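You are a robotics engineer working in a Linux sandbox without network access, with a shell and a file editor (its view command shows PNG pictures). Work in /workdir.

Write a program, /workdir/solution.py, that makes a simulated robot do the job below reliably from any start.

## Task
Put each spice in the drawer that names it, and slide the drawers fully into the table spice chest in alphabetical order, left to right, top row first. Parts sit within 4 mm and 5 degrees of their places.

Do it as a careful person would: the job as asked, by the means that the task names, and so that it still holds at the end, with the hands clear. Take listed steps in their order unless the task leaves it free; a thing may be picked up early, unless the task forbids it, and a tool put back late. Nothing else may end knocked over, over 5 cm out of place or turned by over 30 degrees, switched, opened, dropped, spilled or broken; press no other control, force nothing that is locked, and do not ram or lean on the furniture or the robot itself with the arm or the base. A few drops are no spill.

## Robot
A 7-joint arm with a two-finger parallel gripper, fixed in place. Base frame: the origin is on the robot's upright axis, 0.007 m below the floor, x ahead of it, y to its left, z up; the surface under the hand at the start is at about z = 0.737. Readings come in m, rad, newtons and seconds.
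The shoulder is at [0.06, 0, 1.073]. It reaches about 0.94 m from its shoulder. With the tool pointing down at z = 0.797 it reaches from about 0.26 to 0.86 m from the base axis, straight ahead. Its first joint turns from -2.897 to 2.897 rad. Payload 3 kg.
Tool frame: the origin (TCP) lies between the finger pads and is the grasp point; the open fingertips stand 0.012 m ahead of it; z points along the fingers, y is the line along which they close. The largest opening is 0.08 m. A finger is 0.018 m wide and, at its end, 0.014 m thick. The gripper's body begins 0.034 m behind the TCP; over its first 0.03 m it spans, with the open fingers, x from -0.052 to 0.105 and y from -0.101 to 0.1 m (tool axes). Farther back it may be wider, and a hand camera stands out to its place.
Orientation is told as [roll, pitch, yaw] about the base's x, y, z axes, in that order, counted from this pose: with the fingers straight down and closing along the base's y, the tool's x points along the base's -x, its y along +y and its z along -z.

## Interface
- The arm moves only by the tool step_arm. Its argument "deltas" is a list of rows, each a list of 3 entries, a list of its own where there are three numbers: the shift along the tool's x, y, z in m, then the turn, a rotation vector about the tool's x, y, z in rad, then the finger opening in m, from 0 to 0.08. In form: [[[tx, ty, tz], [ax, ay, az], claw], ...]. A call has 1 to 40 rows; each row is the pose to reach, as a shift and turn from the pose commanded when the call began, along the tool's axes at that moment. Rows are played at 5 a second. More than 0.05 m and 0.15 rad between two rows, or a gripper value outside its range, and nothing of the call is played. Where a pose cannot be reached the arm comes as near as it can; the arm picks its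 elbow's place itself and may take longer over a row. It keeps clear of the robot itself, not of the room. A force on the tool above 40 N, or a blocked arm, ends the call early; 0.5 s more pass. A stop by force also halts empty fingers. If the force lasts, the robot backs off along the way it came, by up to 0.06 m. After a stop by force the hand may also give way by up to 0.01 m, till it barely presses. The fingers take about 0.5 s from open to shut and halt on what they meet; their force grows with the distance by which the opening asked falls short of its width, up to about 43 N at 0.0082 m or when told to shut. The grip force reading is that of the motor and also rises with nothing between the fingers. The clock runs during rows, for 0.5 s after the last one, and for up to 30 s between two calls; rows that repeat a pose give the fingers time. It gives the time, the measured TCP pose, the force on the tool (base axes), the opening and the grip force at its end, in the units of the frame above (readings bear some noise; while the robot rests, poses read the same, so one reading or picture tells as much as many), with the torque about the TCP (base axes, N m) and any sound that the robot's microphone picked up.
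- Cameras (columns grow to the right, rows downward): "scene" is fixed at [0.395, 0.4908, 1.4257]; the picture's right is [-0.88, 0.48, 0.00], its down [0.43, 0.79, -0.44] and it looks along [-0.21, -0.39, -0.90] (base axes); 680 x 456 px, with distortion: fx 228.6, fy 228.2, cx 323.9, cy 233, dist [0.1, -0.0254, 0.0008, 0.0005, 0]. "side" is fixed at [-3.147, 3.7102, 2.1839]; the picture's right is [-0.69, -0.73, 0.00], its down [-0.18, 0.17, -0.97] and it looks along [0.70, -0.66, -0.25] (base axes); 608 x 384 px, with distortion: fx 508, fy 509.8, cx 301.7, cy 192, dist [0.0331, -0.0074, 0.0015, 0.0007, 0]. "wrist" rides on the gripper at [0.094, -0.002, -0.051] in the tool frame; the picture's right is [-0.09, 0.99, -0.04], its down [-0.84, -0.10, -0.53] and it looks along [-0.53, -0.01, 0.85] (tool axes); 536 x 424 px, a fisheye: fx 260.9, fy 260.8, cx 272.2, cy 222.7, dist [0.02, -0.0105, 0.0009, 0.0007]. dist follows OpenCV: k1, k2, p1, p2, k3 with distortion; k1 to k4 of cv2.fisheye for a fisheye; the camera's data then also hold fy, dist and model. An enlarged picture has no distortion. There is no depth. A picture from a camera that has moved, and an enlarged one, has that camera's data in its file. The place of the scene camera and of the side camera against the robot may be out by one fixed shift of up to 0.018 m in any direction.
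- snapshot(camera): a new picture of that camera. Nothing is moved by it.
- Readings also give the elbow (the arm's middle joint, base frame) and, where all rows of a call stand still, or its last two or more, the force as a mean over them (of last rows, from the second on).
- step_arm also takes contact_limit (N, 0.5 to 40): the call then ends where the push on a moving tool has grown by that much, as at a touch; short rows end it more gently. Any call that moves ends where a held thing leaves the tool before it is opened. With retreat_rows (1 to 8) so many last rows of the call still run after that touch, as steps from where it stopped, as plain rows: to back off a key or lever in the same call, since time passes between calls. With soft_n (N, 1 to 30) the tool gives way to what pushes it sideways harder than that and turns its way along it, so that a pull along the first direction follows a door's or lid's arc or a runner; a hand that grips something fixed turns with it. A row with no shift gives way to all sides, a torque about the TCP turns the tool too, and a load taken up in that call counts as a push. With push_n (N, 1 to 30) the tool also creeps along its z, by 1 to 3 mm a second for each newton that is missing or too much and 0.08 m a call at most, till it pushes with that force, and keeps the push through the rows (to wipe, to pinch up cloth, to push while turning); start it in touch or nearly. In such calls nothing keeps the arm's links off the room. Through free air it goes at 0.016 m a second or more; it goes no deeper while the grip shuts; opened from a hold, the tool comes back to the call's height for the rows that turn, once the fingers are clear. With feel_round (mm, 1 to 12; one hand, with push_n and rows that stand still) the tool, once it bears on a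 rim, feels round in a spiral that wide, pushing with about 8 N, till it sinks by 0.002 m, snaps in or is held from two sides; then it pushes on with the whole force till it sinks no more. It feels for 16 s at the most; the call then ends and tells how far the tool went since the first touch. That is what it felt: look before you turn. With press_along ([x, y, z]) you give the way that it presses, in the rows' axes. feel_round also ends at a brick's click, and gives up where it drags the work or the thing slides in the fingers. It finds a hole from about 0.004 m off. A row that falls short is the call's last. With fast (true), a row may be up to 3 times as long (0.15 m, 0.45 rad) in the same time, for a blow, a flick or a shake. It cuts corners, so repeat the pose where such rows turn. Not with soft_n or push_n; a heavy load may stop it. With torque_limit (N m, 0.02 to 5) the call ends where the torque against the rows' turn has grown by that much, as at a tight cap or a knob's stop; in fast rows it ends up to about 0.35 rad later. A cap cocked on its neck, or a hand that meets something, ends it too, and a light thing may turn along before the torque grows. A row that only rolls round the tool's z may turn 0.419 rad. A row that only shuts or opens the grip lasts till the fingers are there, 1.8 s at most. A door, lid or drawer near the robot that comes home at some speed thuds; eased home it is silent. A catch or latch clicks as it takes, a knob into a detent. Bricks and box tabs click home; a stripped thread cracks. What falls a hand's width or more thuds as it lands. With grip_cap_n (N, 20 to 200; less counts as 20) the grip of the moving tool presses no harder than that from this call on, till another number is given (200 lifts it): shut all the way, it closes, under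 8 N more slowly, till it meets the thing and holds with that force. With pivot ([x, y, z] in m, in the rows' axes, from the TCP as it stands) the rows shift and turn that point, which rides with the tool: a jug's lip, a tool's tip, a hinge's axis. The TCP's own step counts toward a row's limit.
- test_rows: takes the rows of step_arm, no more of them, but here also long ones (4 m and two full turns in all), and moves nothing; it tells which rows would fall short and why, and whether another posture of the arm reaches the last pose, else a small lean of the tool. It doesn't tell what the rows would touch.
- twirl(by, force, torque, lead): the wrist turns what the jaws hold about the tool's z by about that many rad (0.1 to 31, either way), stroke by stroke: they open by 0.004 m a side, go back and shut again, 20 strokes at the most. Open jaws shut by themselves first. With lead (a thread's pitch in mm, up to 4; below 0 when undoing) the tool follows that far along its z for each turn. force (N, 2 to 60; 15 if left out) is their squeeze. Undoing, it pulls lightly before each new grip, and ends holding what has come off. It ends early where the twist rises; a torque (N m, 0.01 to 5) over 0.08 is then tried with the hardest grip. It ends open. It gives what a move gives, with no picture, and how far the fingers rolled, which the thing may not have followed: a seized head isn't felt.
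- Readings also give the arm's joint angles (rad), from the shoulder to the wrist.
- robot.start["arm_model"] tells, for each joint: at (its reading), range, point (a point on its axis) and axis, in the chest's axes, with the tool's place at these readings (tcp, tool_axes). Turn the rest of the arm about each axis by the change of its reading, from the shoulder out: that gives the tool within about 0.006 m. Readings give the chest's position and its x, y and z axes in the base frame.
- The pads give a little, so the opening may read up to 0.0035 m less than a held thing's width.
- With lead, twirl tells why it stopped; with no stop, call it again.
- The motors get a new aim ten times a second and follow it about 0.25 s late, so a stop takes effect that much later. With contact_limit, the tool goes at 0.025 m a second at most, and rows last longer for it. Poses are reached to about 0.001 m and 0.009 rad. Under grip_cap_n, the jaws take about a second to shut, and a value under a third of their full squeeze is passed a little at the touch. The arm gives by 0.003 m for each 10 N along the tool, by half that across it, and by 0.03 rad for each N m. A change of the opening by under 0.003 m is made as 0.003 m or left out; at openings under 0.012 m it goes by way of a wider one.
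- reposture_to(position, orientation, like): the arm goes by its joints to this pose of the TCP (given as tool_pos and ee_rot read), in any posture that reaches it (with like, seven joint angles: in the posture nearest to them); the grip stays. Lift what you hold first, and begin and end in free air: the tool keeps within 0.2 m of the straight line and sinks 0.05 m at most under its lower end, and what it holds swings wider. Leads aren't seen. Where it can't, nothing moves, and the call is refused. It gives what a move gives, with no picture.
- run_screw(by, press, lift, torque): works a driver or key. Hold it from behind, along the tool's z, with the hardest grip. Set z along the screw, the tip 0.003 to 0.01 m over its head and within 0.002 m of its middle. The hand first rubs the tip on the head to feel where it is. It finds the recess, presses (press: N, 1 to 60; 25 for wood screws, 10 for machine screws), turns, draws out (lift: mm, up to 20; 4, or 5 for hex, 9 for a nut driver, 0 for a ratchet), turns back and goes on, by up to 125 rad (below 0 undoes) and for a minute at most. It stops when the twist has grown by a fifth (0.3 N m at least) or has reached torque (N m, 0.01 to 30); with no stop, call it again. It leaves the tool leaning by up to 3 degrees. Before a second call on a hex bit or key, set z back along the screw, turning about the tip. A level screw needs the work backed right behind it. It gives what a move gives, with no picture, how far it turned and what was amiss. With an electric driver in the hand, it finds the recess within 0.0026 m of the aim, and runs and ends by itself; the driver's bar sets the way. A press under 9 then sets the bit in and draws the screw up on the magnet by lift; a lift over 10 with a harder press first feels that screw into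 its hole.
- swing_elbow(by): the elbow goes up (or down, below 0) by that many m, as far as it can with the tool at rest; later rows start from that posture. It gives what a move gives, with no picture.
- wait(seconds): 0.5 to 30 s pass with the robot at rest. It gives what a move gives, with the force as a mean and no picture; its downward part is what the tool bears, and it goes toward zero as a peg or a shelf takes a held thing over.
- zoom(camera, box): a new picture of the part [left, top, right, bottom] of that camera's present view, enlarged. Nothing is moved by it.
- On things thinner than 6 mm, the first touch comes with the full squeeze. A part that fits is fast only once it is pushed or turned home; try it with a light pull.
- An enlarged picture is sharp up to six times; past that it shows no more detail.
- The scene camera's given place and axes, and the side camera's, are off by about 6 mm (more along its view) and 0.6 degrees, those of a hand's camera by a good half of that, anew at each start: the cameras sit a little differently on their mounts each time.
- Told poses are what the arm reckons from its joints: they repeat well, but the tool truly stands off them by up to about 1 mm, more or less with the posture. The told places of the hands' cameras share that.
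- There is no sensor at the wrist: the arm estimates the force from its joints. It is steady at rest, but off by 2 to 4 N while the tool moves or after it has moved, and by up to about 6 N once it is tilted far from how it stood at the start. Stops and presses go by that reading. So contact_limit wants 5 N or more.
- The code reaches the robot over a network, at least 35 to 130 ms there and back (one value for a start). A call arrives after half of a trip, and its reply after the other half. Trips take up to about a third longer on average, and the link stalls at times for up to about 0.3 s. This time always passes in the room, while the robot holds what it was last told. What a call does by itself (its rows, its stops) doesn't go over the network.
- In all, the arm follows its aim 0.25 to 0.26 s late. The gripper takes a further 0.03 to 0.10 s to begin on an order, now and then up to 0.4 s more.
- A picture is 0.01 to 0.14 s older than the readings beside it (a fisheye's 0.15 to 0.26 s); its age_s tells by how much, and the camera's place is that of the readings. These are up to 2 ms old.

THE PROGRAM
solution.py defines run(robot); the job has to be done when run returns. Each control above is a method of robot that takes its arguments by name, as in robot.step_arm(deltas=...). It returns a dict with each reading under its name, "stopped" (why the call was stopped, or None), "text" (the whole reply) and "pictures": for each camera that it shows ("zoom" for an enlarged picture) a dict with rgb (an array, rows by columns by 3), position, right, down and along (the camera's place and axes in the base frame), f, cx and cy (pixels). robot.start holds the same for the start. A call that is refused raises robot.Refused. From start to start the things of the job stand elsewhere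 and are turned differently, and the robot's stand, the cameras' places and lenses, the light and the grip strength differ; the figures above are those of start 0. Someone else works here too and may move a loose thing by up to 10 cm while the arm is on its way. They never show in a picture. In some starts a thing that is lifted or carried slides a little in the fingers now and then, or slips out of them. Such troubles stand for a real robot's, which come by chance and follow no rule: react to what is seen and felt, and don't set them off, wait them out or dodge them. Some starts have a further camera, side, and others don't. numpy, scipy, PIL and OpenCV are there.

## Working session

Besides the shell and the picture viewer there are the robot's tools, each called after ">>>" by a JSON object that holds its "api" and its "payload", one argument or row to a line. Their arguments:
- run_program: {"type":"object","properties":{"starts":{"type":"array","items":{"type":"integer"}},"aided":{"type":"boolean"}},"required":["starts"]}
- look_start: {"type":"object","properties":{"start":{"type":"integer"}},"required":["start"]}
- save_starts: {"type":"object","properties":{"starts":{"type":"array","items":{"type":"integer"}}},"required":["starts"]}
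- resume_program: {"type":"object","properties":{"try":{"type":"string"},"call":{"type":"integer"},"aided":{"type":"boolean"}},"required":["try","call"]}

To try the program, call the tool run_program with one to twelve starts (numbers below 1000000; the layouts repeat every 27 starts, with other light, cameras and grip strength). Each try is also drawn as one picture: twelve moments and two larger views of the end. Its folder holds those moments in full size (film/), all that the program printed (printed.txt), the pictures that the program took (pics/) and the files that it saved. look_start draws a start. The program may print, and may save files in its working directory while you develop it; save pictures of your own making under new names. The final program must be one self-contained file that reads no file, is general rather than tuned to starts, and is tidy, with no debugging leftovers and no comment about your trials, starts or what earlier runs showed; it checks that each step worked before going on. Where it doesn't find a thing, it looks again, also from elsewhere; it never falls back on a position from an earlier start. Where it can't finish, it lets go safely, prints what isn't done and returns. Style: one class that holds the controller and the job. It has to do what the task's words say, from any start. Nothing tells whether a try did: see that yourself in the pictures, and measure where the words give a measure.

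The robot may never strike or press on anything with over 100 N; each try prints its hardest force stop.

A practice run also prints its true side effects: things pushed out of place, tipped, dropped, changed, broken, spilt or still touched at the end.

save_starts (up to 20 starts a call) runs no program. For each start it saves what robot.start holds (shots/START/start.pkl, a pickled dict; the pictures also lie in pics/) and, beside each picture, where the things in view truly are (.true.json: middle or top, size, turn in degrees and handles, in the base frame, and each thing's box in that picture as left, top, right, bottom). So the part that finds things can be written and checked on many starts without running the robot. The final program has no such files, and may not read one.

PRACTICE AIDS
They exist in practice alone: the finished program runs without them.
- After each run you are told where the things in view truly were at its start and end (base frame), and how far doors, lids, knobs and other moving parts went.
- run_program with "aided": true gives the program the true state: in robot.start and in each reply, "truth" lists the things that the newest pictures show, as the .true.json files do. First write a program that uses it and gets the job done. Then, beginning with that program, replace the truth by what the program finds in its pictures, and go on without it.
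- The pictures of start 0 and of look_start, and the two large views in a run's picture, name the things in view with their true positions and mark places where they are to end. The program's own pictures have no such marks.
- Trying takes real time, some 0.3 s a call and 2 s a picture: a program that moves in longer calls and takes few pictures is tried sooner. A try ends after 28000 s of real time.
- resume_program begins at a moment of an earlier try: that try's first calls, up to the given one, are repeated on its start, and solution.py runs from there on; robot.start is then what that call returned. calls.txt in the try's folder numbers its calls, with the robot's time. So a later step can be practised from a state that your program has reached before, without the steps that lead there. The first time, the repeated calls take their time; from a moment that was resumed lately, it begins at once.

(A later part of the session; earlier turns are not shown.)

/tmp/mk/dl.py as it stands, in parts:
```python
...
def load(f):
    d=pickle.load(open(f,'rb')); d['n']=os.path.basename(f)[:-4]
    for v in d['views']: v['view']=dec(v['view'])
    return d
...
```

```bash
cd /workdir && grep -n "FINGERTIP\|outline_fingers" src/*.py; sed -n 110,201p src/g_plan.py; grep -n "def inspect_chest" -A48 src/*.py | cut -d- -f3-
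```

```text
src/a_head.py:19:FINGERTIP = np.array([(-9, 0, 9), (-6, 0, 12), (6, 0, 12), (9, 0, 9)]) * MM
src/c_arm.py:102:    def outline_fingers(opening):
src/c_arm.py:156:        fingers = place(poses[fine], self.outline_fingers(np.broadcast_to(opening, len(poses))[fine]))
src/c_arm.py:242:        more = [self.outline_fingers(max(self.opening, self.claw))]
src/c_arm.py:320:                room = self.hand_clearance(poses[index, 1:], [self.outline_fingers(self.opening)])
src/c_arm.py:335:        skin = np.vstack([self.hand_skin, self.outline_fingers(self.opening)])
src/c_arm.py:352:            sections = self.outline_fingers(self.opening).reshape(-1, 2, 9, 3)
src/c_arm.py:412:        room = np.minimum(self.hand_clearance(poses, [self.outline_fingers(WIDE_OPEN)]), self.arm_clearance(posture))
src/g_plan.py:64:            tips = place(poses, FINGERTIP + np.multiply.outer(side * aside, [(0, 1, 0)]))
src/g_plan.py:104:        fingers = np.vstack(self.outline_fingers(np.array([grip.width - 4 * MM, grip.width + 8 * MM])))
src/g_plan.py:143:        tips = place(attitudes, FINGERTIP)
        costs[room[-1] <= 3 * MM] = np.inf
        best = costs.argmin()
        return SimpleNamespace(pose=poses[best], above=raised(poses[best], 0.07 - drop[best]), cost=costs[best])

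    def slot(self, name, out=0.0):
        """The pose of a drawer in its slot, with its front so far out of the chest."""
        spot = SLOTS[NAMES.index(name)] * self.scale + 0.7 * MM * UP
        return self.chest.pose @ frame(spot - np.multiply.outer(out, (0, 1, 0)))

    def resting(self, name, out):
        """The pose of a drawer left so far out of its slot. From half way out, its front sinks by the slot's play."""
        droop = 2 * MM / (73.5 * MM - out / self.scale) * (out > 38 * MM * self.scale)
        return raised(self.slot(name), -0.7 * MM) @ about(0, droop) @ frame((0, -out, 0))

    def is_barred(self, drawer):
        """Whether another loose drawer stands in a drawer's way into its slot."""
        way = self.slot(drawer.name, np.linspace(LINED_UP, LODGED, 4) * self.scale)
        body = place(way, box_skin(*DRAWER.bounds * self.scale, 0.01))
        ignore = [thing for thing in self.things if thing is drawer or thing not in self.loose_drawers()]
        return self.clearance(body, ignore, table=False).min() < 8 * MM

    def entry(self, drawer, grip):
        """How far a drawer in a grip stays out of its slot when the hand can go no farther, and the cost of that."""
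        outs = np.array([LINED_UP / MM, 90, 70, 50, 45, 40, 35, 30]) * MM * self.scale
        poses = self.slot(drawer.name, outs) @ np.linalg.inv(grip.in_hand)
        costs = np.maximum.accumulate(self.effort(poses, grip.width + 8 * MM, ignore=[drawer])) + 50 * (outs - outs[-1])
        costs[(outs > LODGED * self.scale) | self.is_barred(drawer)] = np.inf
        return SimpleNamespace(out=outs[costs.argmin()], cost=costs.min())

    def push(self, drawer, out):
        """The best pose of the shut fingers at a drawer's knob, in the drawer's frame, and its cost."""
        spin, tilt = grid(np.add.outer((0, np.pi), np.arange(-2, 3) * 0.12).ravel(), np.arange(2, 10) * 0.1)
        attitudes = about(0, tilt) @ about(2, np.pi / 2 + spin) @ FINGERS_DOWN
        tips = place(attitudes, FINGERTIP)
        lead = tips[np.arange(len(tips)), tips[..., 1].argmax(axis=1)]
        poses = frame(KNOB_TIP * self.scale - MM * UP - lead) @ attitudes
        costs = np.max([self.effort(self.slot(drawer.name, distance) @ poses, 0.0, ignore=[drawer])
                        for distance in np.linspace(-MM, out + 0.015, 5)], axis=0)
        costs += 2 * abs(wrap(spin, np.pi)) + abs(tilt - 0.5) + 0.5 * gap(self.aim, self.slot(drawer.name) @ poses)[1]
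        return SimpleNamespace(pose=poses[costs.argmin()], cost=costs.min())

    @staticmethod
    def cheapest(grips, sequel):
        """The grip that costs least together with its sequel, or None. Grips much like a tried one are passed over."""
        best, least, tried = None, np.inf, []
        for grip in grips:
            if grip.cost + 0.5 > least or len(tried) > 40:
                break
            if tried:
                distance, angle = gap(grip.pose, np.array(tried))
                if ((distance < 0.015) & (angle < 0.09)).any():
                    continue
            tried.append(grip.pose)
            grip.sequel = sequel(grip)
            if grip.cost + grip.sequel.cost < least:
                best, least = grip, grip.cost + grip.sequel.cost
        return best

    def free_spots(self, thing):
        """Poses on the table where a thing is easy to work with and out of the way, and their costs."""
        x, y = grid(*(np.arange(0.07 - half, half - 0.07, 0.025) for half in TABLE_HALF))
        spots = place(self.table_pose, np.stack([x, y, 0 * x], axis=1))
        room = np.min([distance_from(other, spots + 5 * MM * UP) - 0.06 * (other.shape is CHEST)
                       for other in self.things if other is not thing], axis=0)
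        lane = box_distance(place(np.linalg.inv(self.chest.pose), spots), (-0.1, -0.24, -1), (0.1, 0, 1))
        costs = (2 * barrier(room, 0.06, 0.03) + barrier(lane, 0.05, 0.02) + ((self.radius(spots) - 0.53) / 0.13) ** 4
                 + 4 * np.linalg.norm(spots - self.middle(thing), axis=1))
        index, turn = grid(np.argsort(costs)[:8], np.arange(-3, 4) * 0.45)
        middle = thing.shape.bounds.mean(axis=0) * thing.size * (1, 1, 0)
        poses = frame(spots[index]) @ about(2, self.bearing(spots[index]) - np.pi / 2 + turn) @ frame(-middle)
        return poses, costs[index] + 0.3 * turn ** 2

    def parking(self, thing):
        """A function that gives, for a grip, the best pose of the tool for setting a thing down, and its cost."""
        spots, costs = self.free_spots(thing)
        if thing.shape is DRAWER:
            next_grip = frame(np.array([0, 10, 22]) * MM) @ about(0, 0.45) @ about(2, np.pi / 2) @ FINGERS_DOWN
            costs = costs + np.minimum(self.effort(spots @ next_grip, 0.07, ignore=[thing]), 6.0)

        def sequel(grip):
            lying = grip.pose @ grip.in_hand
            attitude = about(2, np.arctan2(lying[0, 1], lying[1, 1])) @ frame(turn=turn_of(lying))
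            if thing.shape is DRAWER:
                attitude = np.eye(4)
            else:
                attitude = raised(attitude, -place(attitude, np.vstack(thing.shape.parts) * thing.size)[:, 2].min())
            poses = spots @ attitude @ np.linalg.inv(grip.in_hand)
            total = costs + self.effort(poses, grip.opening, ignore=[thing])
            total += 0.3 * self.effort(raised(poses, HOVER), grip.opening, ignore=[thing])
            return SimpleNamespace(pose=poses[total.argmin()], cost=total.min())
        return sequel

src/f_find.py:259:    def inspect_chest(self):
        """Measure the chest from the front, and how far each drawer stands out of it."""
        for attempt in range(3):
            if attempt:
                self.search_chest()
            more_views = self.front_views()
            views = list(islice(more_views, 2))
            if self.refit(views, self.chest, (8, 6, 4, 3, 2, 1.5, 1, 1), ON_PLANE, 0.55):
                break
        expected = [name for name in NAMES if name in self.protrusion or not self.known(DRAWER, name)]
        unseen = [name for name in expected if not self.measure_protrusion(name, views)]
        if unseen:
            views = list(islice(more_views, 2))
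        for name in unseen:
            if not self.measure_protrusion(name, views):
                self.protrusion.pop(name, None)
                self.filled.discard(name)
        self.log("slots", self.chest, views)

    def measure_protrusion(self, name, views):
        """Find a drawer along its slot. False if it isn't there; it is then expected in front of the chest."""
        self.forget(self.known(DRAWER, name))
        drawer = max((self.new_thing(DRAWER, self.resting(name, out)) for out in np.arange(0, 0.068, 2 * MM)),
                     key=lambda thing: self.fit(views, thing, (2,), FIXED))
        self.things.append(drawer)
        drawer.name = name
        if self.refit(views, drawer, (2, 1.5, 1, 1), (0.5 * MM, 3 * MM, 0.3 * MM), 0.53):
            self.protrusion[name] = -(np.linalg.inv(self.slot(name)) @ drawer.pose)[1, 3]
            return True
        drawer.pose = self.slot(name, 0.1)
        drawer.pose[2, 3] = self.table
        return False
```

```bash
cd /workdir && grep -B4 -A3 SETBACK runs/044_start81/log.txt | grep -v refit | cut -c1-230; echo; grep -v "refit\|slots\|hover\|release\|inside\|grip" runs/044_start85/log.txt | cut -c1-110
```

```text
471 shelve turmeric D cost1.1+1.4 lean0.40 q7 -2.3 r0.48 w47 out46 err[-0.2  0.2 -0.1] yaw0.1 tilt0.0/0 age0 
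475 hover turmeric D 0.7195 err[-0.4  0.5 -0.1] yaw0.1 tilt0.0/0 age0 
478 grip turmeric D [0.0475, 0.0473, 0.0, 24.9] err[-0.4  0.5 -0.1] yaw0.1 tilt0.0/0 age0 
482   ? row 5 (row 5: joint 5, 6 at its end (1 is at the shoulder); short by 0.007 m and 0.0 rad; another posture of the [ 0.7  0.8 -0.4  1.6 -2.1 -0.5 -1.1]
482 SETBACK the arm does not get there 
490   unwind [ 0.5  0.6 -0.5  2.  -2.  -0.4 -1.1]
--
528 slots None  {'chi': (0.8), 'cin': (1.1), 'gar': (0.8), 'gin': (1.0), 'nut': (0.9), 'tur': (51.1)} err[-0.3  1.7 -1.4] yaw0.4 tilt0.0/0 age0 
529 SETBACK the arm does not get there 
535   ! step_arm stopped in row 28: CONTACT 0.0 [] [-1.6  0.3 -1.6] [ 0.    1.    0.73  1.88  0.8  -0.4  -1.59]
535 home turmeric D -0.0026 err[ -1.  -53.4   3.4] yaw-0.6 tilt5.1/0 age0 [-1.6  0.3 -1.6]

54 boards None   err[ 0.1  0.1 -0.5] yaw-0.2 tilt0.0/0 age0 
55   unwind [-1.6  0.9  1.3  2.3 -0.9  0.5 -0.3]
79 spice nutmeg  0.9643 err[1.  0.2 0.7] yaw-0.5 tilt0.0/0 age0 
82 spice ginger  0.7362 err[1.1 1.6 0.5] yaw-0.2 tilt0.0/0 age0 
85 spice cinnamon  0.9244 err[1.5 0.5 0.3] yaw-0.4 tilt0.0/0 age0 
88 spice garlic  0.5706 err[ 2.9 -0.6  0. ] yaw-127.1 tilt0.0/0 age0 
91 spice turmeric  0.8674 err[1.3 0.5 1.3] yaw-179.6 tilt0.0/0 age0 
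94 spice chilli  0.815 err[ 0.6 -5.3  2.3] yaw-0.1 tilt0.0/9 age0 
98 fill chilli  cost1.3+1.7 lean0.16 q7 -2.8 r0.81 w17 out0 err[ 0.5 -5.4  2.3] yaw-0.2 tilt0.0/9 age0 
122 fill cinnamon  cost1.6+1.8 lean0.00 q7 -0.4 r0.74 w20 out0 err[ 2.4 -1.   0.3] yaw-0.2 tilt0.0/0 age0 
145 fill garlic  cost2.6+1.8 lean0.16 q7 -3.2 r0.75 w29 out0 err[ 1.5 -2.3  0. ] yaw-82.8 tilt0.0/0 age0 
169 fill ginger  cost1.1+1.7 lean0.00 q7 -0.4 r0.73 w28 out0 err[2.2 0.7 0.5] yaw0.5 tilt0.0/0 age0 
193 fill nutmeg  cost3.4+0.7 lean0.24 q7 -3.0 r0.74 w23 out0 err[0.3 0.2 0.7] yaw-0.5 tilt0.0/0 age0 
216 fill turmeric  cost2.4+1.7 lean0.40 q7 -3.0 r0.69 w15 out0 err[1.2 0.9 1.3] yaw-179.8 tilt0.0/0 age0 
246 shelve chilli D cost0.7+0.5 lean0.20 q7 -2.4 r0.64 w47 out30 err[-0.8  0.5  0.8] yaw-0.4 tilt0.0/0 age0 
256   ! step_arm stopped in row 8: the held thing left the tool 0.0 [] [-0.3  0.5 -0.7] [ 0.2   0.54  0.34  2.
256 SETBACK it slipped out of the fingers 
284 shelve chilli D cost0.8+0.5 lean0.20 q7 -2.3 r0.57 w47 out30 err[-0.3  0.2  0.8] yaw-0.1 tilt0.0/0 age0 
301 in chilli D 0.0302 err[-1.8 -0.3 -1.1] yaw0.6 tilt0.0/0 age0 [-1.3  0.4 -1.8]
307   unwind [ 1.5  0.5 -1.3  2.4 -0.   0.4  0.4]
362   unwind [-1.6  0.9  1.3  2.3 -0.9  0.5 -0.3]
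376   ! step_arm stopped in row 20: CONTACT 0.0 [] [-0.7  1.6 -2.4] [-0.08  0.56  0.33  2.27  0.93 -0.29 -0.85
376 home chilli D -0.0011 err[  1.5 -31.2  -0.6] yaw0.6 tilt0.0/0 age0 [-0.7  1.6 -2.4]
382   unwind [ 1.6  0.8 -1.4  2.4  0.6  0.6 -0.1]
405 shelve cinnamon D cost0.8+0.6 lean0.20 q7 -0.8 r0.47 w47 out30 err[0.  0.3 0.8] yaw-0.4 tilt0.0/0 age0 
421 in cinnamon D 0.0298 err[ 0.4  0.5 -0.3] yaw-0.7 tilt0.0/0 age0 [-0.3  1.1 -0.2]
435   ! step_arm stopped in row 20: CONTACT 0.0 [] [-1.8  1.2 -0.4] [-0.4   0.63  0.58  2.2   1.2  -0.34 -1.28
435 home cinnamon D -0.0018 err[ -0.2 -31.5   1. ] yaw0.3 tilt0.0/0 age0 [-1.8  1.2 -0.4]
447 shelve garlic D cost0.8+0.6 lean0.30 q7 0.1 r0.50 w47 out30 err[-0.   0.6  0.8] yaw0.1 tilt0.0/0 age0 
464 in garlic D 0.0305 err[-0.8 -0.  -0.3] yaw0.3 tilt0.0/0 age0 [-0.2  1.1 -1.8]
519   unwind [-1.6  0.9  1.3  2.5 -2.1  0.3  1.5]
529   unwind [ 1.5  0.4 -1.2  2.4 -0.3  0.5  0.6]
540 home garlic D 0.0007 err[ -1.5 -31.    1.8] yaw0.4 tilt0.0/0 age0 [-1.4  0.8 -0.5]
543   unwind [-0.   0.3  0.1  2.3  1.6 -0.  -1.5]
557 shelve ginger D cost1.2+1.3 lean0.40 q7 -1.9 r0.49 w47 out45 err[-1.4 -1.6  0.8] yaw0.5 tilt0.0/0 age0 
573 in ginger D 0.0464 err[ 0.4 -1.   3.7] yaw0.6 tilt4.2/4 age0 [-0.8  1.1 -0.7]
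576   unwind [ 0.   0.4 -0.1  2.4 -1.3 -0.1 -1.9]
592 home ginger D 0.0006 err[ -0.6 -49.    5.3] yaw0.4 tilt4.2/0 age0 [-0.9  1.5 -1.3]
595   unwind [-0.5  0.4  0.4  2.3 -2.1  0.1 -1.2]
612 aside nutmeg D cost0.7+1.4 lean0.00 q7 0.5 r0.63 w47 out0 err[-1.4 -0.5  0.8] yaw-0.3 tilt0.0/0 age0 
637 shelve nutmeg D cost0.9+1.1 lean0.50 q7 -3.1 r0.54 w47 out40 err[-1.4  0.   4.6] yaw0.4 tilt0.2/0 age0 
653 in nutmeg D 0.0397 err[ 0.  -0.1  3.2] yaw0.4 tilt3.4/3 age0 [-1.7  1.6 -2.1]
655   unwind [-0.6  0.6  0.4  2.2 -2.4  0.1 -1.1]
671 home nutmeg D 0.0005 err[ -0.9 -43.1   5.2] yaw0.4 tilt3.6/0 age0 [-0.5  0.1 -1.2]
674   unwind [-0.7  0.5  0.5  2.2 -2.1  0.1 -1.4]
676   unlike [-0.35 -0.03  0.24  2.3  -1.04  0.55 -1.98] [-0.585, -0.03, 0.471, 2.302, -1.031, 0.545, -1.986]
688 shelve turmeric D cost1.0+1.1 lean0.50 q7 0.1 r0.59 w47 out40 err[ 1.  -0.1  0.8] yaw0.2 tilt0.0/0 age0 
705 in turmeric D 0.0398 err[0.2 0.2 3.2] yaw0.4 tilt3.4/3 age0 [-0.8  1.7 -1.5]
707   unwind [-0.7  0.6  0.4  2.1 -2.4  0.  -1.1]
723 home turmeric D 0.0002 err[ -0.7 -42.6   5.7] yaw0.4 tilt3.6/0 age0 [-4.3  1.3 -0.7]
726   unwind [-0.9  0.5  0.5  2.2 -2.   0.  -1.6]
```

```bash
cd /workdir && grep "None  " runs/044_start85/log.txt | grep -v "inside\|release" | cut -c1-150; sed -n 1,125p src/f_find.py
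```

```text
54 boards None   err[ 0.1  0.1 -0.5] yaw-0.2 tilt0.0/0 age0 
242 refit None  0.5859 err[ 0.5  0.9 -0.5] yaw-0.3 tilt0.0/0 age0 
242 slots None  {} err[ 0.5  0.9 -0.5] yaw-0.3 tilt0.0/0 age0 
280 refit None  0.6212 err[ 0.6  0.8 -0.5] yaw-0.3 tilt0.0/0 age0 
280 slots None  {} err[ 0.6  0.8 -0.5] yaw-0.3 tilt0.0/0 age0 
297 refit None  0.7058 err[-1.7  0.6 -1.5] yaw-0.4 tilt0.0/0 age0 
313 refit None  0.4581 err[-0.1  1.8 -1.5] yaw-0.3 tilt0.0/0 age0 
371 refit None  0.5819 err[ 0.8  0.7 -0.6] yaw-0.4 tilt0.0/0 age0 
371 slots None  {'chi': (30.3)} err[ 0.8  0.7 -0.6] yaw-0.4 tilt0.0/0 age0 
388 refit None  0.5809 err[-1.6  0.2 -0.6] yaw-0.3 tilt0.0/0 age0 
388 slots None  {'chi': (1.4)} err[-1.6  0.2 -0.6] yaw-0.3 tilt0.0/0 age0 
401 refit None  0.5808 err[ 0.4  1.2 -0.6] yaw0.3 tilt0.0/0 age0 
401 slots None  {'chi': (-0.0)} err[ 0.4  1.2 -0.6] yaw0.3 tilt0.0/0 age0 
430 refit None  0.5761 err[ 0.2  1.4 -0.6] yaw0.3 tilt0.0/0 age0 
430 slots None  {'chi': (0.4), 'cin': (31.9)} err[ 0.2  1.4 -0.6] yaw0.3 tilt0.0/0 age0 
443 refit None  0.5998 err[ 0.2  1.1 -0.6] yaw0.3 tilt0.0/0 age0 
443 slots None  {'chi': (0.3), 'cin': (0.9)} err[ 0.2  1.1 -0.6] yaw0.3 tilt0.0/0 age0 
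473 refit None  0.5486 err[ 0.2  1.6 -0.6] yaw0.5 tilt0.0/0 age0 
535 refit None  0.7172 err[-1.4 -0.6  2.2] yaw0.4 tilt0.0/0 age0 
535 slots None  {'chi': (-0.1), 'cin': (-0.1), 'gar': (29.7)} err[-1.4 -0.6  2.2] yaw0.4 tilt0.0/0 age0 
553 refit None  0.7163 err[-1.1 -0.2  2.2] yaw0.6 tilt0.0/0 age0 
553 slots None  {'chi': (0.2), 'cin': (0.2), 'gar': (0.3)} err[-1.1 -0.2  2.2] yaw0.6 tilt0.0/0 age0 
586 refit None  0.7454 err[-1.1 -0.2  2.2] yaw0.4 tilt0.0/0 age0 
586 slots None  {'chi': (-0.2), 'cin': (-0.1), 'gar': (-0.1), 'gin': (46.3)} err[-1.1 -0.2  2.2] yaw0.4 tilt0.0/0 age0 
605 refit None  0.738 err[-1.2 -0.4  2.2] yaw0.4 tilt0.0/0 age0 
605 slots None  {'chi': (0.1), 'cin': (0.1), 'gar': (-0.0), 'gin': (0.1)} err[-1.2 -0.4  2.2] yaw0.4 tilt0.0/0 age0 
633 refit None  0.7326 err[-1.3 -0.7  2.2] yaw0.4 tilt0.0/0 age0 
633 slots None  {'chi': (0.1), 'cin': (0.0), 'gar': (-0.2), 'gin': (0.1)} err[-1.3 -0.7  2.2] yaw0.4 tilt0.0/0 age0 
665 refit None  0.7206 err[-1.2 -0.2  2.2] yaw0.4 tilt0.0/0 age0 
665 slots None  {'chi': (0.1), 'cin': (-0.0), 'gar': (-0.0), 'gin': (0.1), 'nut': (40.9)} err[-1.2 -0.2  2.2] yaw0.4 tilt0.0/0 age0 
684 refit None  0.7472 err[-1.2 -0.6  2.2] yaw0.4 tilt0.0/0 age0 
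684 slots None  {'chi': (0.1), 'cin': (0.1), 'gar': (-0.1), 'gin': (0.1), 'nut': (0.3)} err[-1.2 -0.6  2.2] yaw0.4 tilt0.0/0 age0 
717 refit None  0.7224 err[-1.2  0.1  2.2] yaw0.4 tilt0.0/0 age0 
717 slots None  {'chi': (0.5), 'cin': (0.5), 'gar': (0.4), 'gin': (0.5), 'nut': (0.7), 'tur': (41.2)} err[-1.2  0.1  2.2] yaw0.4 tilt0.0/0 age0 
736 refit None  0.7257 err[-1.2  0.2  2.2] yaw0.5 tilt0.0/0 age0 
736 slots None  {'chi': (0.5), 'cin': (0.6), 'gar': (0.5), 'gin': (0.5), 'nut': (0.7), 'tur': (0.7)} err[-1.2  0.2  2.2] yaw0.5 tilt0.0/0 age0 
    # Finding the things.

    def look_round(self):
        """Find the table, the chest, the boards, the drawers and the spices."""
        self.outline_table()
        views = self.search_chest()
        tops = [self.flatten(view, self.table_pose, TABLE_HALF - 0.1, 0.02) for view in views]
        self.white = np.log(np.median(np.vstack([image[valid] for image, valid in tops]), axis=0) + 8.0)
        self.note_drawers(views, self.table_pose, TABLE_HALF - 0.02)
        self.note_boards(views)
        self.log("boards", self.chest, views)
        self.search(views, self.table_pose, TABLE_HALF - 0.02)

    def search_chest(self):
        """Survey the table till the chest is found. Gives the survey's views."""
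        for shift in (0.0, 0.04, -0.04):
            views = self.survey(shift)
            if views and self.find_chest(views):
                return views
        raise RuntimeError("the chest is nowhere to be seen")

    def find_chest(self, views):
        """Find the chest. Seen from all sides it gives the table's height, the scale and the camera's mount."""
        self.things = [thing for thing in self.things if thing.shape is not CHEST]
        found, mount_error = [], self.mount_error
        for lift in (-0.012, 0.0, 0.012):
            plane = raised(self.table_pose, CHEST.level * self.scale + lift)
            field = self.edges_on(views, plane, TABLE_HALF - 0.05, 4 * MM)
            found += self.matches(field, plane, 4 * MM, CHEST, 5 * MM, 1)
        best = max(found, key=lambda thing: thing.score)
        freedom = (0.02, 0.02, 0.02, 0, 0, 0.2, 0.04)
        chest = max((self.new_thing(CHEST, best.pose @ about(2, turn)) for turn in (0, np.pi)),
                    key=lambda thing: self.fit(views, thing, (12, 9, 7, 5, 4, 3, 3), freedom))
        self.things.insert(0, chest)
        middle, inward, views = self.middle(chest), yaw_of(chest.pose) + np.pi / 2, list(views)
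        looks = [(inward, rise, self.bearing(middle) + yaw)
                 for rise, yaw in ((1.45, 2.9), (1.2, 1.45), (1.45, 0), (1.2, -1.4))]
        looks += [(inward + side, rise, inward + side) for side, rise in ((-0.6, 0.6), (0, 0.4), (0.6, 0.6))]
        for direction, rise, yaw in looks:
            if self.go_look(middle, middle + 0.26 * (UP * np.sin(rise) - heading(direction) * np.cos(rise)), yaw):
                views.append(self.close_up(middle, 0.13))
        windows = (14, 12, 10, 8, 7, 6, 5, 4, 3, 2, 1.5, 1, 1)
        if self.fit(views, chest, windows, freedom, (0.004,) * 3 + (0.008,) * 3) < 0.55:
            self.mount_error, self.things[0] = mount_error, self.chest or chest
            return False
        self.chest, self.scale = chest, chest.size[0]
        self.table = self.table_pose[2, 3] = chest.pose[2, 3]
        return True

    def is_vacant(self, thing):
        """Whether a thing would stand beside the known ones, not in them."""
        low, high = thing.shape.bounds * thing.size
        core = place(thing.pose, np.linspace((0, low[1] + 0.02, 5 * MM), (0, high[1] - 0.02, 5 * MM), 9))
        return all(distance_from(other, core).min() > 0 for other in self.of_shape(CHEST, DRAWER, thing.shape))

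    def note_boards(self, views):
        """Add the boards that the views show."""
        plane = raised(self.table_pose, BOARD.level)
        field = self.edges_on(views, plane, TABLE_HALF - 0.02, 3 * MM, self.things)
        found, freedom = [], (0.01, 0.01, 0, 0, 0, 0.1, 0, 0.06, 0.06)
        for match, shift in product(self.matches(field, plane, 3 * MM, BOARD, 4 * MM, 5), (0, -0.012, 0.012)):
            board = self.new_thing(BOARD, match.pose @ frame((0, shift, 0)))
            board.pose[2, 3], board.size = self.table, np.ones(3)
            board.score = match.score + self.fit(views, board, (12, 9, 6, 4, 3, 2, 1.5), freedom)
            found.append(board)
        for board in sorted(found, key=lambda thing: -thing.score):
            if board.score > (0.8 if len(self.of_shape(BOARD)) < 2 else 1.2) and self.is_vacant(board):
                self.things.append(board)

    def note_drawers(self, views, region, half):
        """Add the drawers that the views show and that are not known yet, as yet without their names."""
        missing = len(NAMES) - len(self.of_shape(DRAWER))
        if missing > 0:
            for drawer in self.spot(DRAWER, views, region, half, missing + 1, 1.5 * MM, self.of_shape(CHEST, DRAWER)):
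                if drawer.score > 0.36 and self.is_vacant(drawer):
                    self.things.append(drawer)

    def search(self, views, region, half):
        """Take a close look at whatever is new in the views of a region, till nothing is missing."""
        self.note_drawers(views, region, half)
        for drawer in sorted(self.of_shape(DRAWER), key=lambda thing: self.bearing(self.middle(thing))):
            if drawer.name is None and not self.name_drawer(drawer):
                self.things.remove(drawer)
        for blob in self.blobs(views, region, half)[:2 * len(self.missing_spices()) + 4]:
            for _ in range(3):
                is_new = self.clearance(blob[None], self.of_shape(BOARD), table=False)[0] > 2 * MM
                if not (is_new and self.missing_spices() and self.name_spice(blob)):
                    break

    def known(self, shape, name):
        return next((thing for thing in self.of_shape(shape) if thing.name == name), None)

    def missing_spices(self):
        return [name for name in NAMES if name not in self.filled and not self.known(SPICES[name], name)]

    def look_down(self, target, reach):
        """A close picture of a place from above, or None if the camera can't get there."""
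        return self.close_up(target, reach) if self.go_above(target, 0.24) else None

    def name_drawer(self, drawer):
        """Read the label on a drawer's floor. Where a spice covers it, know the drawer again by its front's colour."""
        view = self.look_down(self.middle(drawer), 0.075)
        if not view or self.fit([view], drawer, (4, 3, 2, 1.5, 1, 1), ON_PLANE) < 0.65:
            return False
        label = drawer.pose @ frame(np.array([0, 60, 3.75]) * MM * self.scale) @ about(0, np.pi)
        image, _ = self.flatten(view, label, np.array([22, 9]) * MM * self.scale, 0.2 * MM * self.scale)
        tone = cv2.GaussianBlur(np.log(image.mean(axis=2) + 12.0), (0, 0), 1)
        ink = cv2.morphologyEx(tone, cv2.MORPH_BLACKHAT, np.ones((15, 15), np.uint8))
        likeness = {name: cv2.matchTemplate(ink, lettering(name, 169), cv2.TM_CCOEFF_NORMED).max() for name in NAMES}
        front = place(drawer.pose, np.linspace((-20, 3, 33.5), (20, 3, 33.5), 21) * MM * self.scale)
        colour = np.log(np.median(sample(view.rgb, self.project(view, front)), axis=0) + 8.0)
        name = max(likeness, key=likeness.get)
        if likeness[name] < 0.6:
            unlike = {name: np.std(known - colour) for name, known in self.front_colours.items()}
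            name = min(unlike, key=unlike.get, default=None)
            if name is None or name in self.protrusion or unlike[name] > 0.12:
                return False
        self.front_colours.setdefault(name, colour)
        self.forget(self.known(DRAWER, name))
        self.filled.discard(name)
        drawer.name = name
        return True

    def forget(self, thing):
        self.things = [other for other in self.things if other is not thing]
```

```bash
cd /workdir && sed -n 1,100p src/e_sight.py
```

```text
    # Finding shapes in pictures.

    def new_thing(self, shape, pose):
        """A thing of a shape. Its key makes it equal to itself alone."""
        return SimpleNamespace(key=object(), shape=shape, pose=pose, size=np.full(3, self.scale), name=None)

    def edges_on(self, views, plane, half, pitch, cover=()):
        """The edges that the views show on a plane, the nearer views counting more, without those of known things."""
        if not views:
            raise RuntimeError("the camera can't get over the place")
        total, weights = 0.0, 1e-6
        for view in views:
            image, valid = self.flatten(self.covered(view, cover), plane, half, pitch)
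            valid = ndimage.binary_erosion(valid, iterations=2)
            x, y, z = place(np.linalg.inv(plane), self.camera(view)[:3, 3]) / pitch
            rows, columns = (np.arange(size) - size // 2 for size in valid.shape)
            weight = valid * (z ** 2 / ((columns - x) ** 2 + (rows[:, None] - y) ** 2 + z ** 2)) ** 4
            grain = z / view.focal[0]
            total += weight * edge_field(image, view.faint / max(grain, 1.0), max(0.7, 0.6 * grain))
            weights += weight
        return (total / weights).astype(np.complex64)

    def covered(self, view, things):
        """A view in which the things are masked; of a board only the rim."""
        free = view.free.copy()
        for thing in things:
            low, high = thing.shape.bounds * thing.size + MARGIN
            parts = thing.shape.boxes * thing.size + MARGIN
            if thing.shape is DRAWER:
                parts = [((low[0], -2 * MM, 0), high), parts[-1]]
            elif thing.shape is BOARD:
                parts = [(np.minimum(a, b) - (1.5 * MM, 1.5 * MM, a[2]), np.maximum(a, b) + 1.5 * MM)
                         for a, b in zip(*[(BOARD.points + way * BOARD.directions)[BOARD.points[:, 2] > 0] * thing.size
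                                           for way in (-7 * MM, 7 * MM)])]
            for low, high in parts:
                corners = np.array(list(product(*zip(low, high))))
                spots = self.project(view, place(thing.pose, (corners[:, None] + corners).reshape(-1, 3) / 2))
                cv2.fillConvexPoly(free, cv2.convexHull(spots.clip(-5000, 5000).round().astype(np.int32)), 0)
        return SimpleNamespace(**{**vars(view), "free": free, "inner": view.inner & free})

    def matches(self, field, plane, pitch, shape, blur, count, face=np.eye(4)):
        """The best places on a plane for a shape's outline from above, as things with a score."""
        points, directions = contour(shape, UP * 10)
        if shape.parts is None:
            on_top = (abs(points[:, 2] - shape.level) < 3 * MM) & (abs(directions[:, 2]) < 0.7)
            points, directions = points[on_top], directions[on_top]
        points, directions = place(face, points), directions @ face[:3, :3].T
        middle = np.r_[(points[:, :2].min(axis=0) + points[:, :2].max(axis=0)) / 2, shape.level] * self.scale
        offsets = (points * self.scale - middle) @ (1, 1j, 0) / pitch
        votes = -(directions @ (1, 1j, 0)) ** 2 / len(points)
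        reach = abs(offsets).max()
        size = [fft.next_fast_len(int(length + reach) + 1) for length in field.shape]
        spectrum = ndimage.fourier_gaussian(fft.fft2(field, size), blur / pitch)
        best, best_yaw = np.full(field.shape, -1.0, np.float32), np.zeros(field.shape)
        for yaw in np.linspace(0, 2 * np.pi, 2 * int(2 * reach * pitch / blur + 4), endpoint=False):
            kernel, turned = np.zeros(size, np.complex64), np.round(offsets * np.exp(1j * yaw))
            np.add.at(kernel, (turned.imag.astype(int), turned.real.astype(int)), votes * np.exp(2j * yaw))
            score = fft.ifft2(spectrum * fft.fft2(kernel).conj()).real[:len(field), :field.shape[1]]
            best_yaw[score > best] = yaw
            np.maximum(best, score, out=best)
        found = []
        for _ in range(count):
            row, column = np.unravel_index(best.argmax(), best.shape)
            spot = frame(((column - best.shape[1] // 2) * pitch, (row - len(best) // 2) * pitch, 0))
            found.append(self.new_thing(shape, plane @ spot @ about(2, best_yaw[row, column]) @ frame(-middle) @ face))
            found[-1].score = best[row, column]
            cv2.circle(best, (int(column), int(row)), int(np.ptp(points[:, 0]) / pitch), -1.0, -1)
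        return found

    def edges_near(self, view, thing, window):
        """For the points of a thing's edges that should show, the picture's best edge within a window (m) of each."""
        eye = self.camera(view)[:3, 3]
        local, directions = contour(thing.shape, place(np.linalg.inv(thing.pose), eye) / thing.size)
        points = place(thing.pose, local * thing.size)
        spots = self.project(view, points)
        along = self.project(view, points + MM * directions @ thing.pose[:3, :3].T) - spots
        zoom = view.focal[0] / np.linalg.norm(points - eye, axis=1)
        shown = (sample(view.inner, spots) > 0) & (np.linalg.norm(along, axis=1) > 0.3 * MM * zoom)
        for other in self.things:
            if other is not thing and other.shape in (CHEST, DRAWER):
                inside = np.linalg.inv(other.pose)
                boxes = other.shape.boxes * other.size + (MARGIN if other.shape is DRAWER else -MARGIN)
                shown &= ~hidden_by(boxes, place(inside, points), place(inside, eye))
        if shown.sum() < 8:
            return None
        local, spots, along, zoom = local[shown], spots[shown], unit(along[shown]), zoom[shown]
        normal = along[:, ::-1] * (1, -1)
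        steps = np.linspace(-1.2, 1.2, 41)
        reach = np.maximum(window * zoom, 1.5)
        probes = spots[:, None] + (reach[:, None] * steps)[..., None] * normal[:, None]
        spread = (zoom[:, None] * np.linspace(-1, 1, 5) * MM)[..., None] * along[:, None]
        dx, dy = (sample(slope, probes[:, :, None] + spread[:, None]).mean(axis=2) for slope in view.slopes)
        across, lengthwise = (np.linalg.norm(dx * way[:, :1, None] + dy * way[:, 1:, None], axis=-1)
                              for way in (normal, along))
        peaks = (across[:, 1:-1] >= across[:, :-2]) & (across[:, 1:-1] > across[:, 2:])
        clear = np.maximum(across - 1.3 * lengthwise - across.min(axis=1)[:, None], 0)[:, 1:-1] * peaks
        index, best = np.arange(len(spots)), (clear * np.exp(-0.8 * steps[1:-1] ** 2)).argmax(axis=1)
        before, peak, after = (across[index, best + k] for k in range(3))
        offset = steps[best + 1] + (steps[1] - steps[0]) * np.clip(
            (after - before) / (4 * peak - 2 * after - 2 * before + 1e-9), -0.5, 0.5)
```

```bash
cd /workdir && sed -n 100,150p src/e_sight.py; cat dev/dl.py dev/show.py; python - <<'E'
import pickle,glob,numpy as np,re
from scipy.spatial.transform import Rotation
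np.set_printoptions(suppress=True,precision=1,linewidth=160)
for f in sorted(glob.glob('runs/03[3-9]*/data.pkl')+glob.glob('runs/04*/data.pkl')):
    d=pickle.load(open(f,'rb')); t=d['kept'][-1]['truth'].get('table spice chest')
    if not t: continue
    sc=[float(m[1]) for m in re.finditer(r'refit None  ([\d.]+)',open(f.replace('data.pkl','log.txt')).read())]
    seen=[]
    for k in d['kept']:
        s=k['state']
        if s['table'] not in seen:
            seen.append(s['table']); print(f[5:16],'dz %.1f'%((s['table']-t['foot_top_z'][0])*1000),'scale %.3f'%s['scale'],t['size'],'%.4f'%(t['size'][0]/s['scale']),s['mount_error'][:3,3]*1000,Rotation.from_matrix(s['mount_error'][:3,:3]).as_rotvec()*1000,'score min %.2f med %.2f'%(min(sc),np.median(sc)))
E
```

```text
            (after - before) / (4 * peak - 2 * after - 2 * before + 1e-9), -0.5, 0.5)
        trust = clear[index, best] ** 2 / (clear[index, best] ** 2 + view.noise ** 2)
        return SimpleNamespace(local=local, normal=normal, spots=spots + normal * (offset * reach)[:, None],
                               trust=trust, reach=reach, support=trust * np.exp(-offset ** 2), share=shown.mean())

    def fit(self, views, thing, windows, freedom, mount_freedom=(0,) * 6):
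        """Move a thing's model onto the edges in the views, in ever narrower windows (mm). Gives their support.

        The freedoms tell how far shift, turn, size and stretch of the thing, and the camera's mount, may be off.
        """
        spread = np.r_[np.pad(freedom, (0, 10 - len(freedom))), mount_freedom]
        moves = np.diag(spread)[spread > 0]
        pose, size, mount_error = thing.pose, thing.size, self.mount_error

        def apply(amounts):
            change = amounts @ moves
            thing.pose = pose @ frame(change[:3], change[3:6])
            thing.size = size * (1 + change[6] + change[7:10])
            self.mount_error = mount_error @ frame(change[10:13], change[13:])

        def misses(amounts):
            apply(amounts)
            return np.concatenate([dot(self.project(view, place(thing.pose, edges.local * thing.size)) - edges.spots,
                                       edges.normal) for view, edges in seen])

        state, seen = np.zeros(len(moves)), []
        for window in windows:
            seen = [(view, edges) for view in views if (edges := self.edges_near(view, thing, window * MM))]
            if not seen:
                return 0.0
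            trust, reach = (np.concatenate([getattr(edges, name) for _, edges in seen]) for name in ("trust", "reach"))
            miss = misses(state)
            slopes = np.stack([(misses(state + 1e-3 * move) - miss) / 1e-3 for move in np.eye(len(state))], axis=1)
            step = np.zeros(len(state))
            for softness in (1.0, 0.5, 0.3, 0.3):
                weight = trust / (1 + ((miss + slopes @ step) / (softness * reach)) ** 2) / (0.5 * reach) ** 2
                weighted = slopes.T * weight
                step = -np.linalg.solve(weighted @ slopes + np.eye(len(state)), weighted @ miss + state)
            state = state + step
            apply(state)
        in_sight = max(edges.share for _, edges in seen) / (0.7 if thing.shape.parts else 0.2)
        return np.concatenate([edges.support for _, edges in seen]).mean() * min(1.0, in_sight)

    def refit(self, views, thing, windows, freedom, least):
        """Fit a thing anew, unless the edges give less than the least support. True if they did bear it out."""
        pose = thing.pose
        score = self.fit(views, thing, windows, freedom)
        self.log("refit", thing, score)
        if score < least:
            thing.pose = pose
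        return score >= least
import os; os.environ['OMP_NUM_THREADS']=os.environ['OPENBLAS_NUM_THREADS']='1'
import sys,pickle,glob,time,os; sys.path.insert(0,'/workdir/dev')
from core import *; from mont import montage
np.set_printoptions(suppress=True,linewidth=200,precision=4)
FULL=dict(chilli='dried chilli',cinnamon='cinnamon bundle',garlic='small garlic bulb',ginger='ginger root',nutmeg='large nutmeg',turmeric='turmeric finger')
class Fake:
    def __init__(s,st): s.start=st
def runs(): return sorted(glob.glob('/workdir/data/*.pkl'),key=lambda f:int(os.path.basename(f)[:-4]))
def dec(d):
    v=SimpleNamespace(**d); v.rgb=cv2.imdecode(v.rgb,-1); v.free=cv2.imdecode(v.free,-1); return SpiceChestJob.with_slopes(v)
def load(f):
    d=pickle.load(open(f,'rb')); d['n']=os.path.basename(f)[:-4]
    for v in d['views']: v['view']=dec(v['view'])
    return d
def bgr(im): return np.ascontiguousarray(np.clip(im,0,255).astype(np.uint8)[...,::-1])

def tagged(d,t): return [v['view'] for v in d['views'] if v['tag']==t]
def job(d):
    j=SpiceChestJob(Fake(d['start'])); f=f'/workdir/cache/t{d["n"]}.pkl'
    if os.path.exists(f): j.table_pose=pickle.load(open(f,'rb'))
    else:
        j.find_table([j.lens,j.as_view(d['start']['pictures']['scene'],False)]+tagged(d,'table')); pickle.dump(j.table_pose,open(f,'wb'))
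    return j
def pmap(f,xs):
    import multiprocessing as mp
    cv2.setNumThreads(1)
    with mp.Pool(2) as p: return p.map(f,xs,1)
def files(): return [f'/workdir/data/{n}.pkl' for n in sys.argv[1:]] or runs()
def caljob(d):
    j=job(d); p,s,j.mount_error=pickle.load(open(f'/workdir/cache/c{d["n"]}.pkl','rb')); j.scale=s[0]; j.chest=j.new_thing(CHEST,p); j.things=[j.chest]; j.table=j.table_pose[2,3]=p[2,3]; return j
def true_drawer(j,t): return frame((*t['centre'][:2],j.table))@about(2,np.radians(t['yaw']))@frame((0,-.0319*j.scale,0))
def survey_truth(d): return {**d['truth'],**[v for v in d['views'] if v['tag']=='chest'][-1]['truth']}
def fulljob(d):
    j=caljob(d)
    for k,p,s in pickle.load(open(f'/workdir/cache/d{d["n"]}.pkl','rb')):
        t=j.new_thing(dict(drawer=DRAWER,board=BOARD)[k],p); t.size=s; j.things.append(t)
        if k=='board': t.size[2]=1
    return j
def spice_err(j,t,tr):
    c=np.array(tr['centre'])+(heading(np.radians(tr['yaw'])-np.pi/2)*.005 if t.shape.kind=='chilli' else 0)
    return np.linalg.norm(place(t.pose,(0,0,t.shape.level))[:2]-c[:2])*1000
SHAPES=dict(chest=CHEST,drawer=DRAWER,board=BOARD,**SPICES)
def kept(run): return pickle.load(open(f'/workdir/runs/{run}/data.pkl','rb'))
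def restore(d,k):
    j=SpiceChestJob(Fake(d['start'])); vars(j).update(k['state']); j.tool=j.aim=k['tool']
    for kind,name,pose,size in k['things']:
        t=j.new_thing(SHAPES[kind],pose); t.size=size; t.name=name; j.things.append(t)
    j.chest=j.things[0]; j.reply=dict(j.reply); j.reply['joint angles']=k.get('joints') or [0]*6+[j.posture(j.tool[None]).roll[0]]
    return j,j.known(SHAPES[k['kind']],k['name']),[dec(v) for v in k['views']]
def overlay(j,v,things,w=.001):
    im=bgr(v.rgb); im[v.free==0]=im[v.free==0]//2+(60,0,0)
    for t in things:
        e=j.edges_near(v,t,w)
        if e:
            for u,s in zip(j.project(v,place(t.pose,e.local*t.size)),e.support): cv2.circle(im,tuple((u*8).astype(int).tolist()),12,(0,255,0) if s>.4 else (0,0,255),-1,cv2.LINE_AA,3)
    return im
from dl import *
# show.py cols scale run:tag[:name] ...
ims=[];L=[]
for a in sys.argv[3:]:
    run,tag,*name=a.split(':'); d=kept(run)
    for k in d['kept']:
        if (k['tag']==tag or str(k['n'])==tag) and (not name or k['name']==name[0]):
            j,t,V=restore(d,k)
            for v in V: ims.append(overlay(j,v,[x for x in (t,j.chest) if x])); L.append(f"{run} {k['n']} {k['tag']} {k['name']}")
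            if tag.isdigit(): break
montage(ims,int(sys.argv[1]),'view/a.png',float(sys.argv[2]),L)
036_start45 dz 0.3 scale 1.057 [0.201, 0.103, 0.126] 0.1902 [ 2.1 -0.9 -0. ] [-3.6  4.8  4.7] score min 0.27 med 0.81
036_start46 dz 1.0 scale 1.034 [0.197, 0.1, 0.124] 0.1905 [ 3.1 -0.3  1. ] [ 6.3 -0.1  0.9] score min 0.75 med 0.81
036_start47 dz 0.3 scale 1.009 [0.192, 0.098, 0.121] 0.1904 [-2.6 -0.1 -3.5] [-0.2 -9.6 -7.6] score min 0.55 med 0.67
036_start48 dz -0.8 scale 0.995 [0.189, 0.097, 0.119] 0.1899 [ 1.1 -0.3 -3.6] [-1.6 -2.8  2.3] score min 0.64 med 0.70
036_start50 dz -0.5 scale 1.056 [0.201, 0.103, 0.126] 0.1903 [-0.4 -0.9  2.6] [-5.1 -1.   1.8] score min 0.55 med 0.70
036_start50 dz -0.6 scale 1.056 [0.201, 0.103, 0.126] 0.1904 [-0.5 -1.   2.7] [-5.1 -0.9  1.7] score min 0.55 med 0.70
036_start50 dz -0.6 scale 1.057 [0.201, 0.103, 0.126] 0.1902 [-0.6 -1.1  2.4] [-5.8 -0.3  1.1] score min 0.55 med 0.70
036_start51 dz 0.3 scale 1.015 [0.193, 0.099, 0.121] 0.1902 [3.2 1.1 6.5] [-1.6 -1.3 -0.4] score min 0.64 med 0.75
036_start52 dz -0.3 scale 1.019 [0.194, 0.099, 0.122] 0.1904 [ 1.4 -2.5  0.4] [-4.8  2.9  1.7] score min 0.71 med 0.75
038_start58 dz -0.2 scale 1.006 [0.191, 0.098, 0.12] 0.1898 [1.2 1.1 1. ] [ 2.4 -0.7 -1.1] score min 0.65 med 0.70
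038_start60 dz 0.5 scale 1.061 [0.202, 0.103, 0.127] 0.1905 [5.7 3.9 8.3] [-7.8  3.   0.5] score min 0.67 med 0.76
038_start61 dz -0.3 scale 1.011 [0.192, 0.098, 0.121] 0.1900 [-0.1 -1.9 -5.8] [-0.7 -2.3  1.5] score min 0.72 med 0.77
038_start62 dz 0.3 scale 1.029 [0.196, 0.1, 0.123] 0.1905 [ 3.1 -0.4 -2.6] [ 2.2 -6.5  1.6] score min 0.40 med 0.73
038_start63 dz -0.1 scale 1.072 [0.204, 0.104, 0.128] 0.1903 [-1.2 -1.3 -5.3] [-2.2 -0.3  0.2] score min 0.58 med 0.85
038_start64 dz 0.7 scale 1.024 [0.195, 0.099, 0.122] 0.1904 [ 0.8  1.6 -6.9] [-4.6  3.5 -0.4] score min 0.13 med 0.77
038_start65 dz 0.3 scale 1.033 [0.196, 0.1, 0.123] 0.1897 [-1.2 -0.2 -4.2] [-3.2  1.4  4.8] score min 0.18 med 0.69
040_start66 dz 2.0 scale 1.034 [0.196, 0.1, 0.123] 0.1895 [ 3.5 -3.3  0.7] [ 3.3 -3.2 -0.6] score min 0.63 med 0.69
040_start67 dz 0.4 scale 0.991 [0.189, 0.096, 0.118] 0.1908 [ -3.6   2.7 -14.3] [-3.8 -2.5 -3.4] score min 0.33 med 0.77
040_start68 dz 0.2 scale 0.995 [0.19, 0.097, 0.119] 0.1910 [-1.  -1.2 -0.4] [-2.8 -0.4 -0.3] score min 0.58 med 0.70
040_start69 dz -0.4 scale 1.036 [0.197, 0.1, 0.124] 0.1901 [-1.6 -1.   1.7] [-5.2  2.9  1.6] score min 0.24 med 0.76
040_start70 dz -0.4 scale 1.036 [0.197, 0.1, 0.124] 0.1901 [ 2.2 -0.9  1. ] [-1.7 -0.3 -0.3] score min 0.69 med 0.74
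040_start71 dz -0.6 scale 1.018 [0.194, 0.099, 0.121] 0.1905 [-5.4  1.7 -2.2] [-0.4  5.4 -0.7] score min 0.42 med 0.69
040_start72 dz -0.1 scale 1.057 [0.201, 0.103, 0.126] 0.1902 [ 0.8 -1.3 -5.1] [-2.7 -2.4  4.1] score min 0.74 med 0.79
041_start73 dz 0.3 scale 1.037 [0.197, 0.1, 0.124] 0.1900 [ 2.2 -0.1  8.2] [-3.3 -4.3 -1.3] score min 0.62 med 0.78
041_start74 dz 0.9 scale 1.011 [0.192, 0.098, 0.121] 0.1899 [0.1 4.  1.5] [ 6.7 -1.9  8.6] score min 0.31 med 0.75
041_start75 dz -0.6 scale 0.996 [0.189, 0.097, 0.119] 0.1897 [-2.  -0.1 -1.7] [ 1.6  0.4 -6.3] score min 0.64 med 0.69
041_start76 dz 0.5 scale 1.048 [0.199, 0.102, 0.125] 0.1899 [-0.6 -3.3  8.4] [-7.6 -1.2  3.1] score min 0.69 med 0.75
041_start77 dz 0.2 scale 1.058 [0.201, 0.103, 0.126] 0.1901 [-0.4  4.1  3.9] [1.  2.2 2.7] score min 0.62 med 0.73
041_start78 dz -1.1 scale 1.016 [0.193, 0.099, 0.121] 0.1900 [ 7.2  0.9 -1.2] [ 3.4 -4.4  1. ] score min 0.68 med 0.77
041_start79 dz -0.2 scale 1.021 [0.194, 0.099, 0.122] 0.1900 [ 0.1  0.1 -1. ] [ 4.4 -0.2  6.4] score min 0.75 med 0.79
044_start81 dz -0.1 scale 1.018 [0.194, 0.099, 0.122] 0.1906 [1.1 2.2 6.8] [-2.7  0.6  4.4] score min 0.00 med 0.65
044_start83 dz 0.6 scale 1.046 [0.199, 0.101, 0.125] 0.1903 [-0.7  3.4 -8.3] [-6.1  2.3  5.6] score min 0.34 med 0.82
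044_start85 dz -0.0 scale 1.003 [0.191, 0.098, 0.12] 0.1904 [ 0.8  0.8 -3.3] [-0.5  6.3 -0.2] score min 0.46 med 0.71
044_start85 dz -0.0 scale 1.001 [0.191, 0.098, 0.12] 0.1909 [ 0.2  0.8 -3. ] [-0.1  7.9 -0.5] score min 0.46 med 0.71
044_start85 dz 2.9 scale 1.001 [0.191, 0.098, 0.12] 0.1909 [ 0.9  2.6 -5.4] [ 2.3  5.5 -0.2] score min 0.46 med 0.71
044_start91 dz 0.3 scale 1.025 [0.195, 0.099, 0.122] 0.1903 [-3.4 -0.4 -4.7] [-0.6  9.3  0.8] score min 0.16 med 0.80
044_start92 dz 0.2 scale 1.032 [0.196, 0.1, 0.123] 0.1899 [-2.4 -1.2  5.3] [-4.5 -1.3 -1.3] score min 0.57 med 0.75
```

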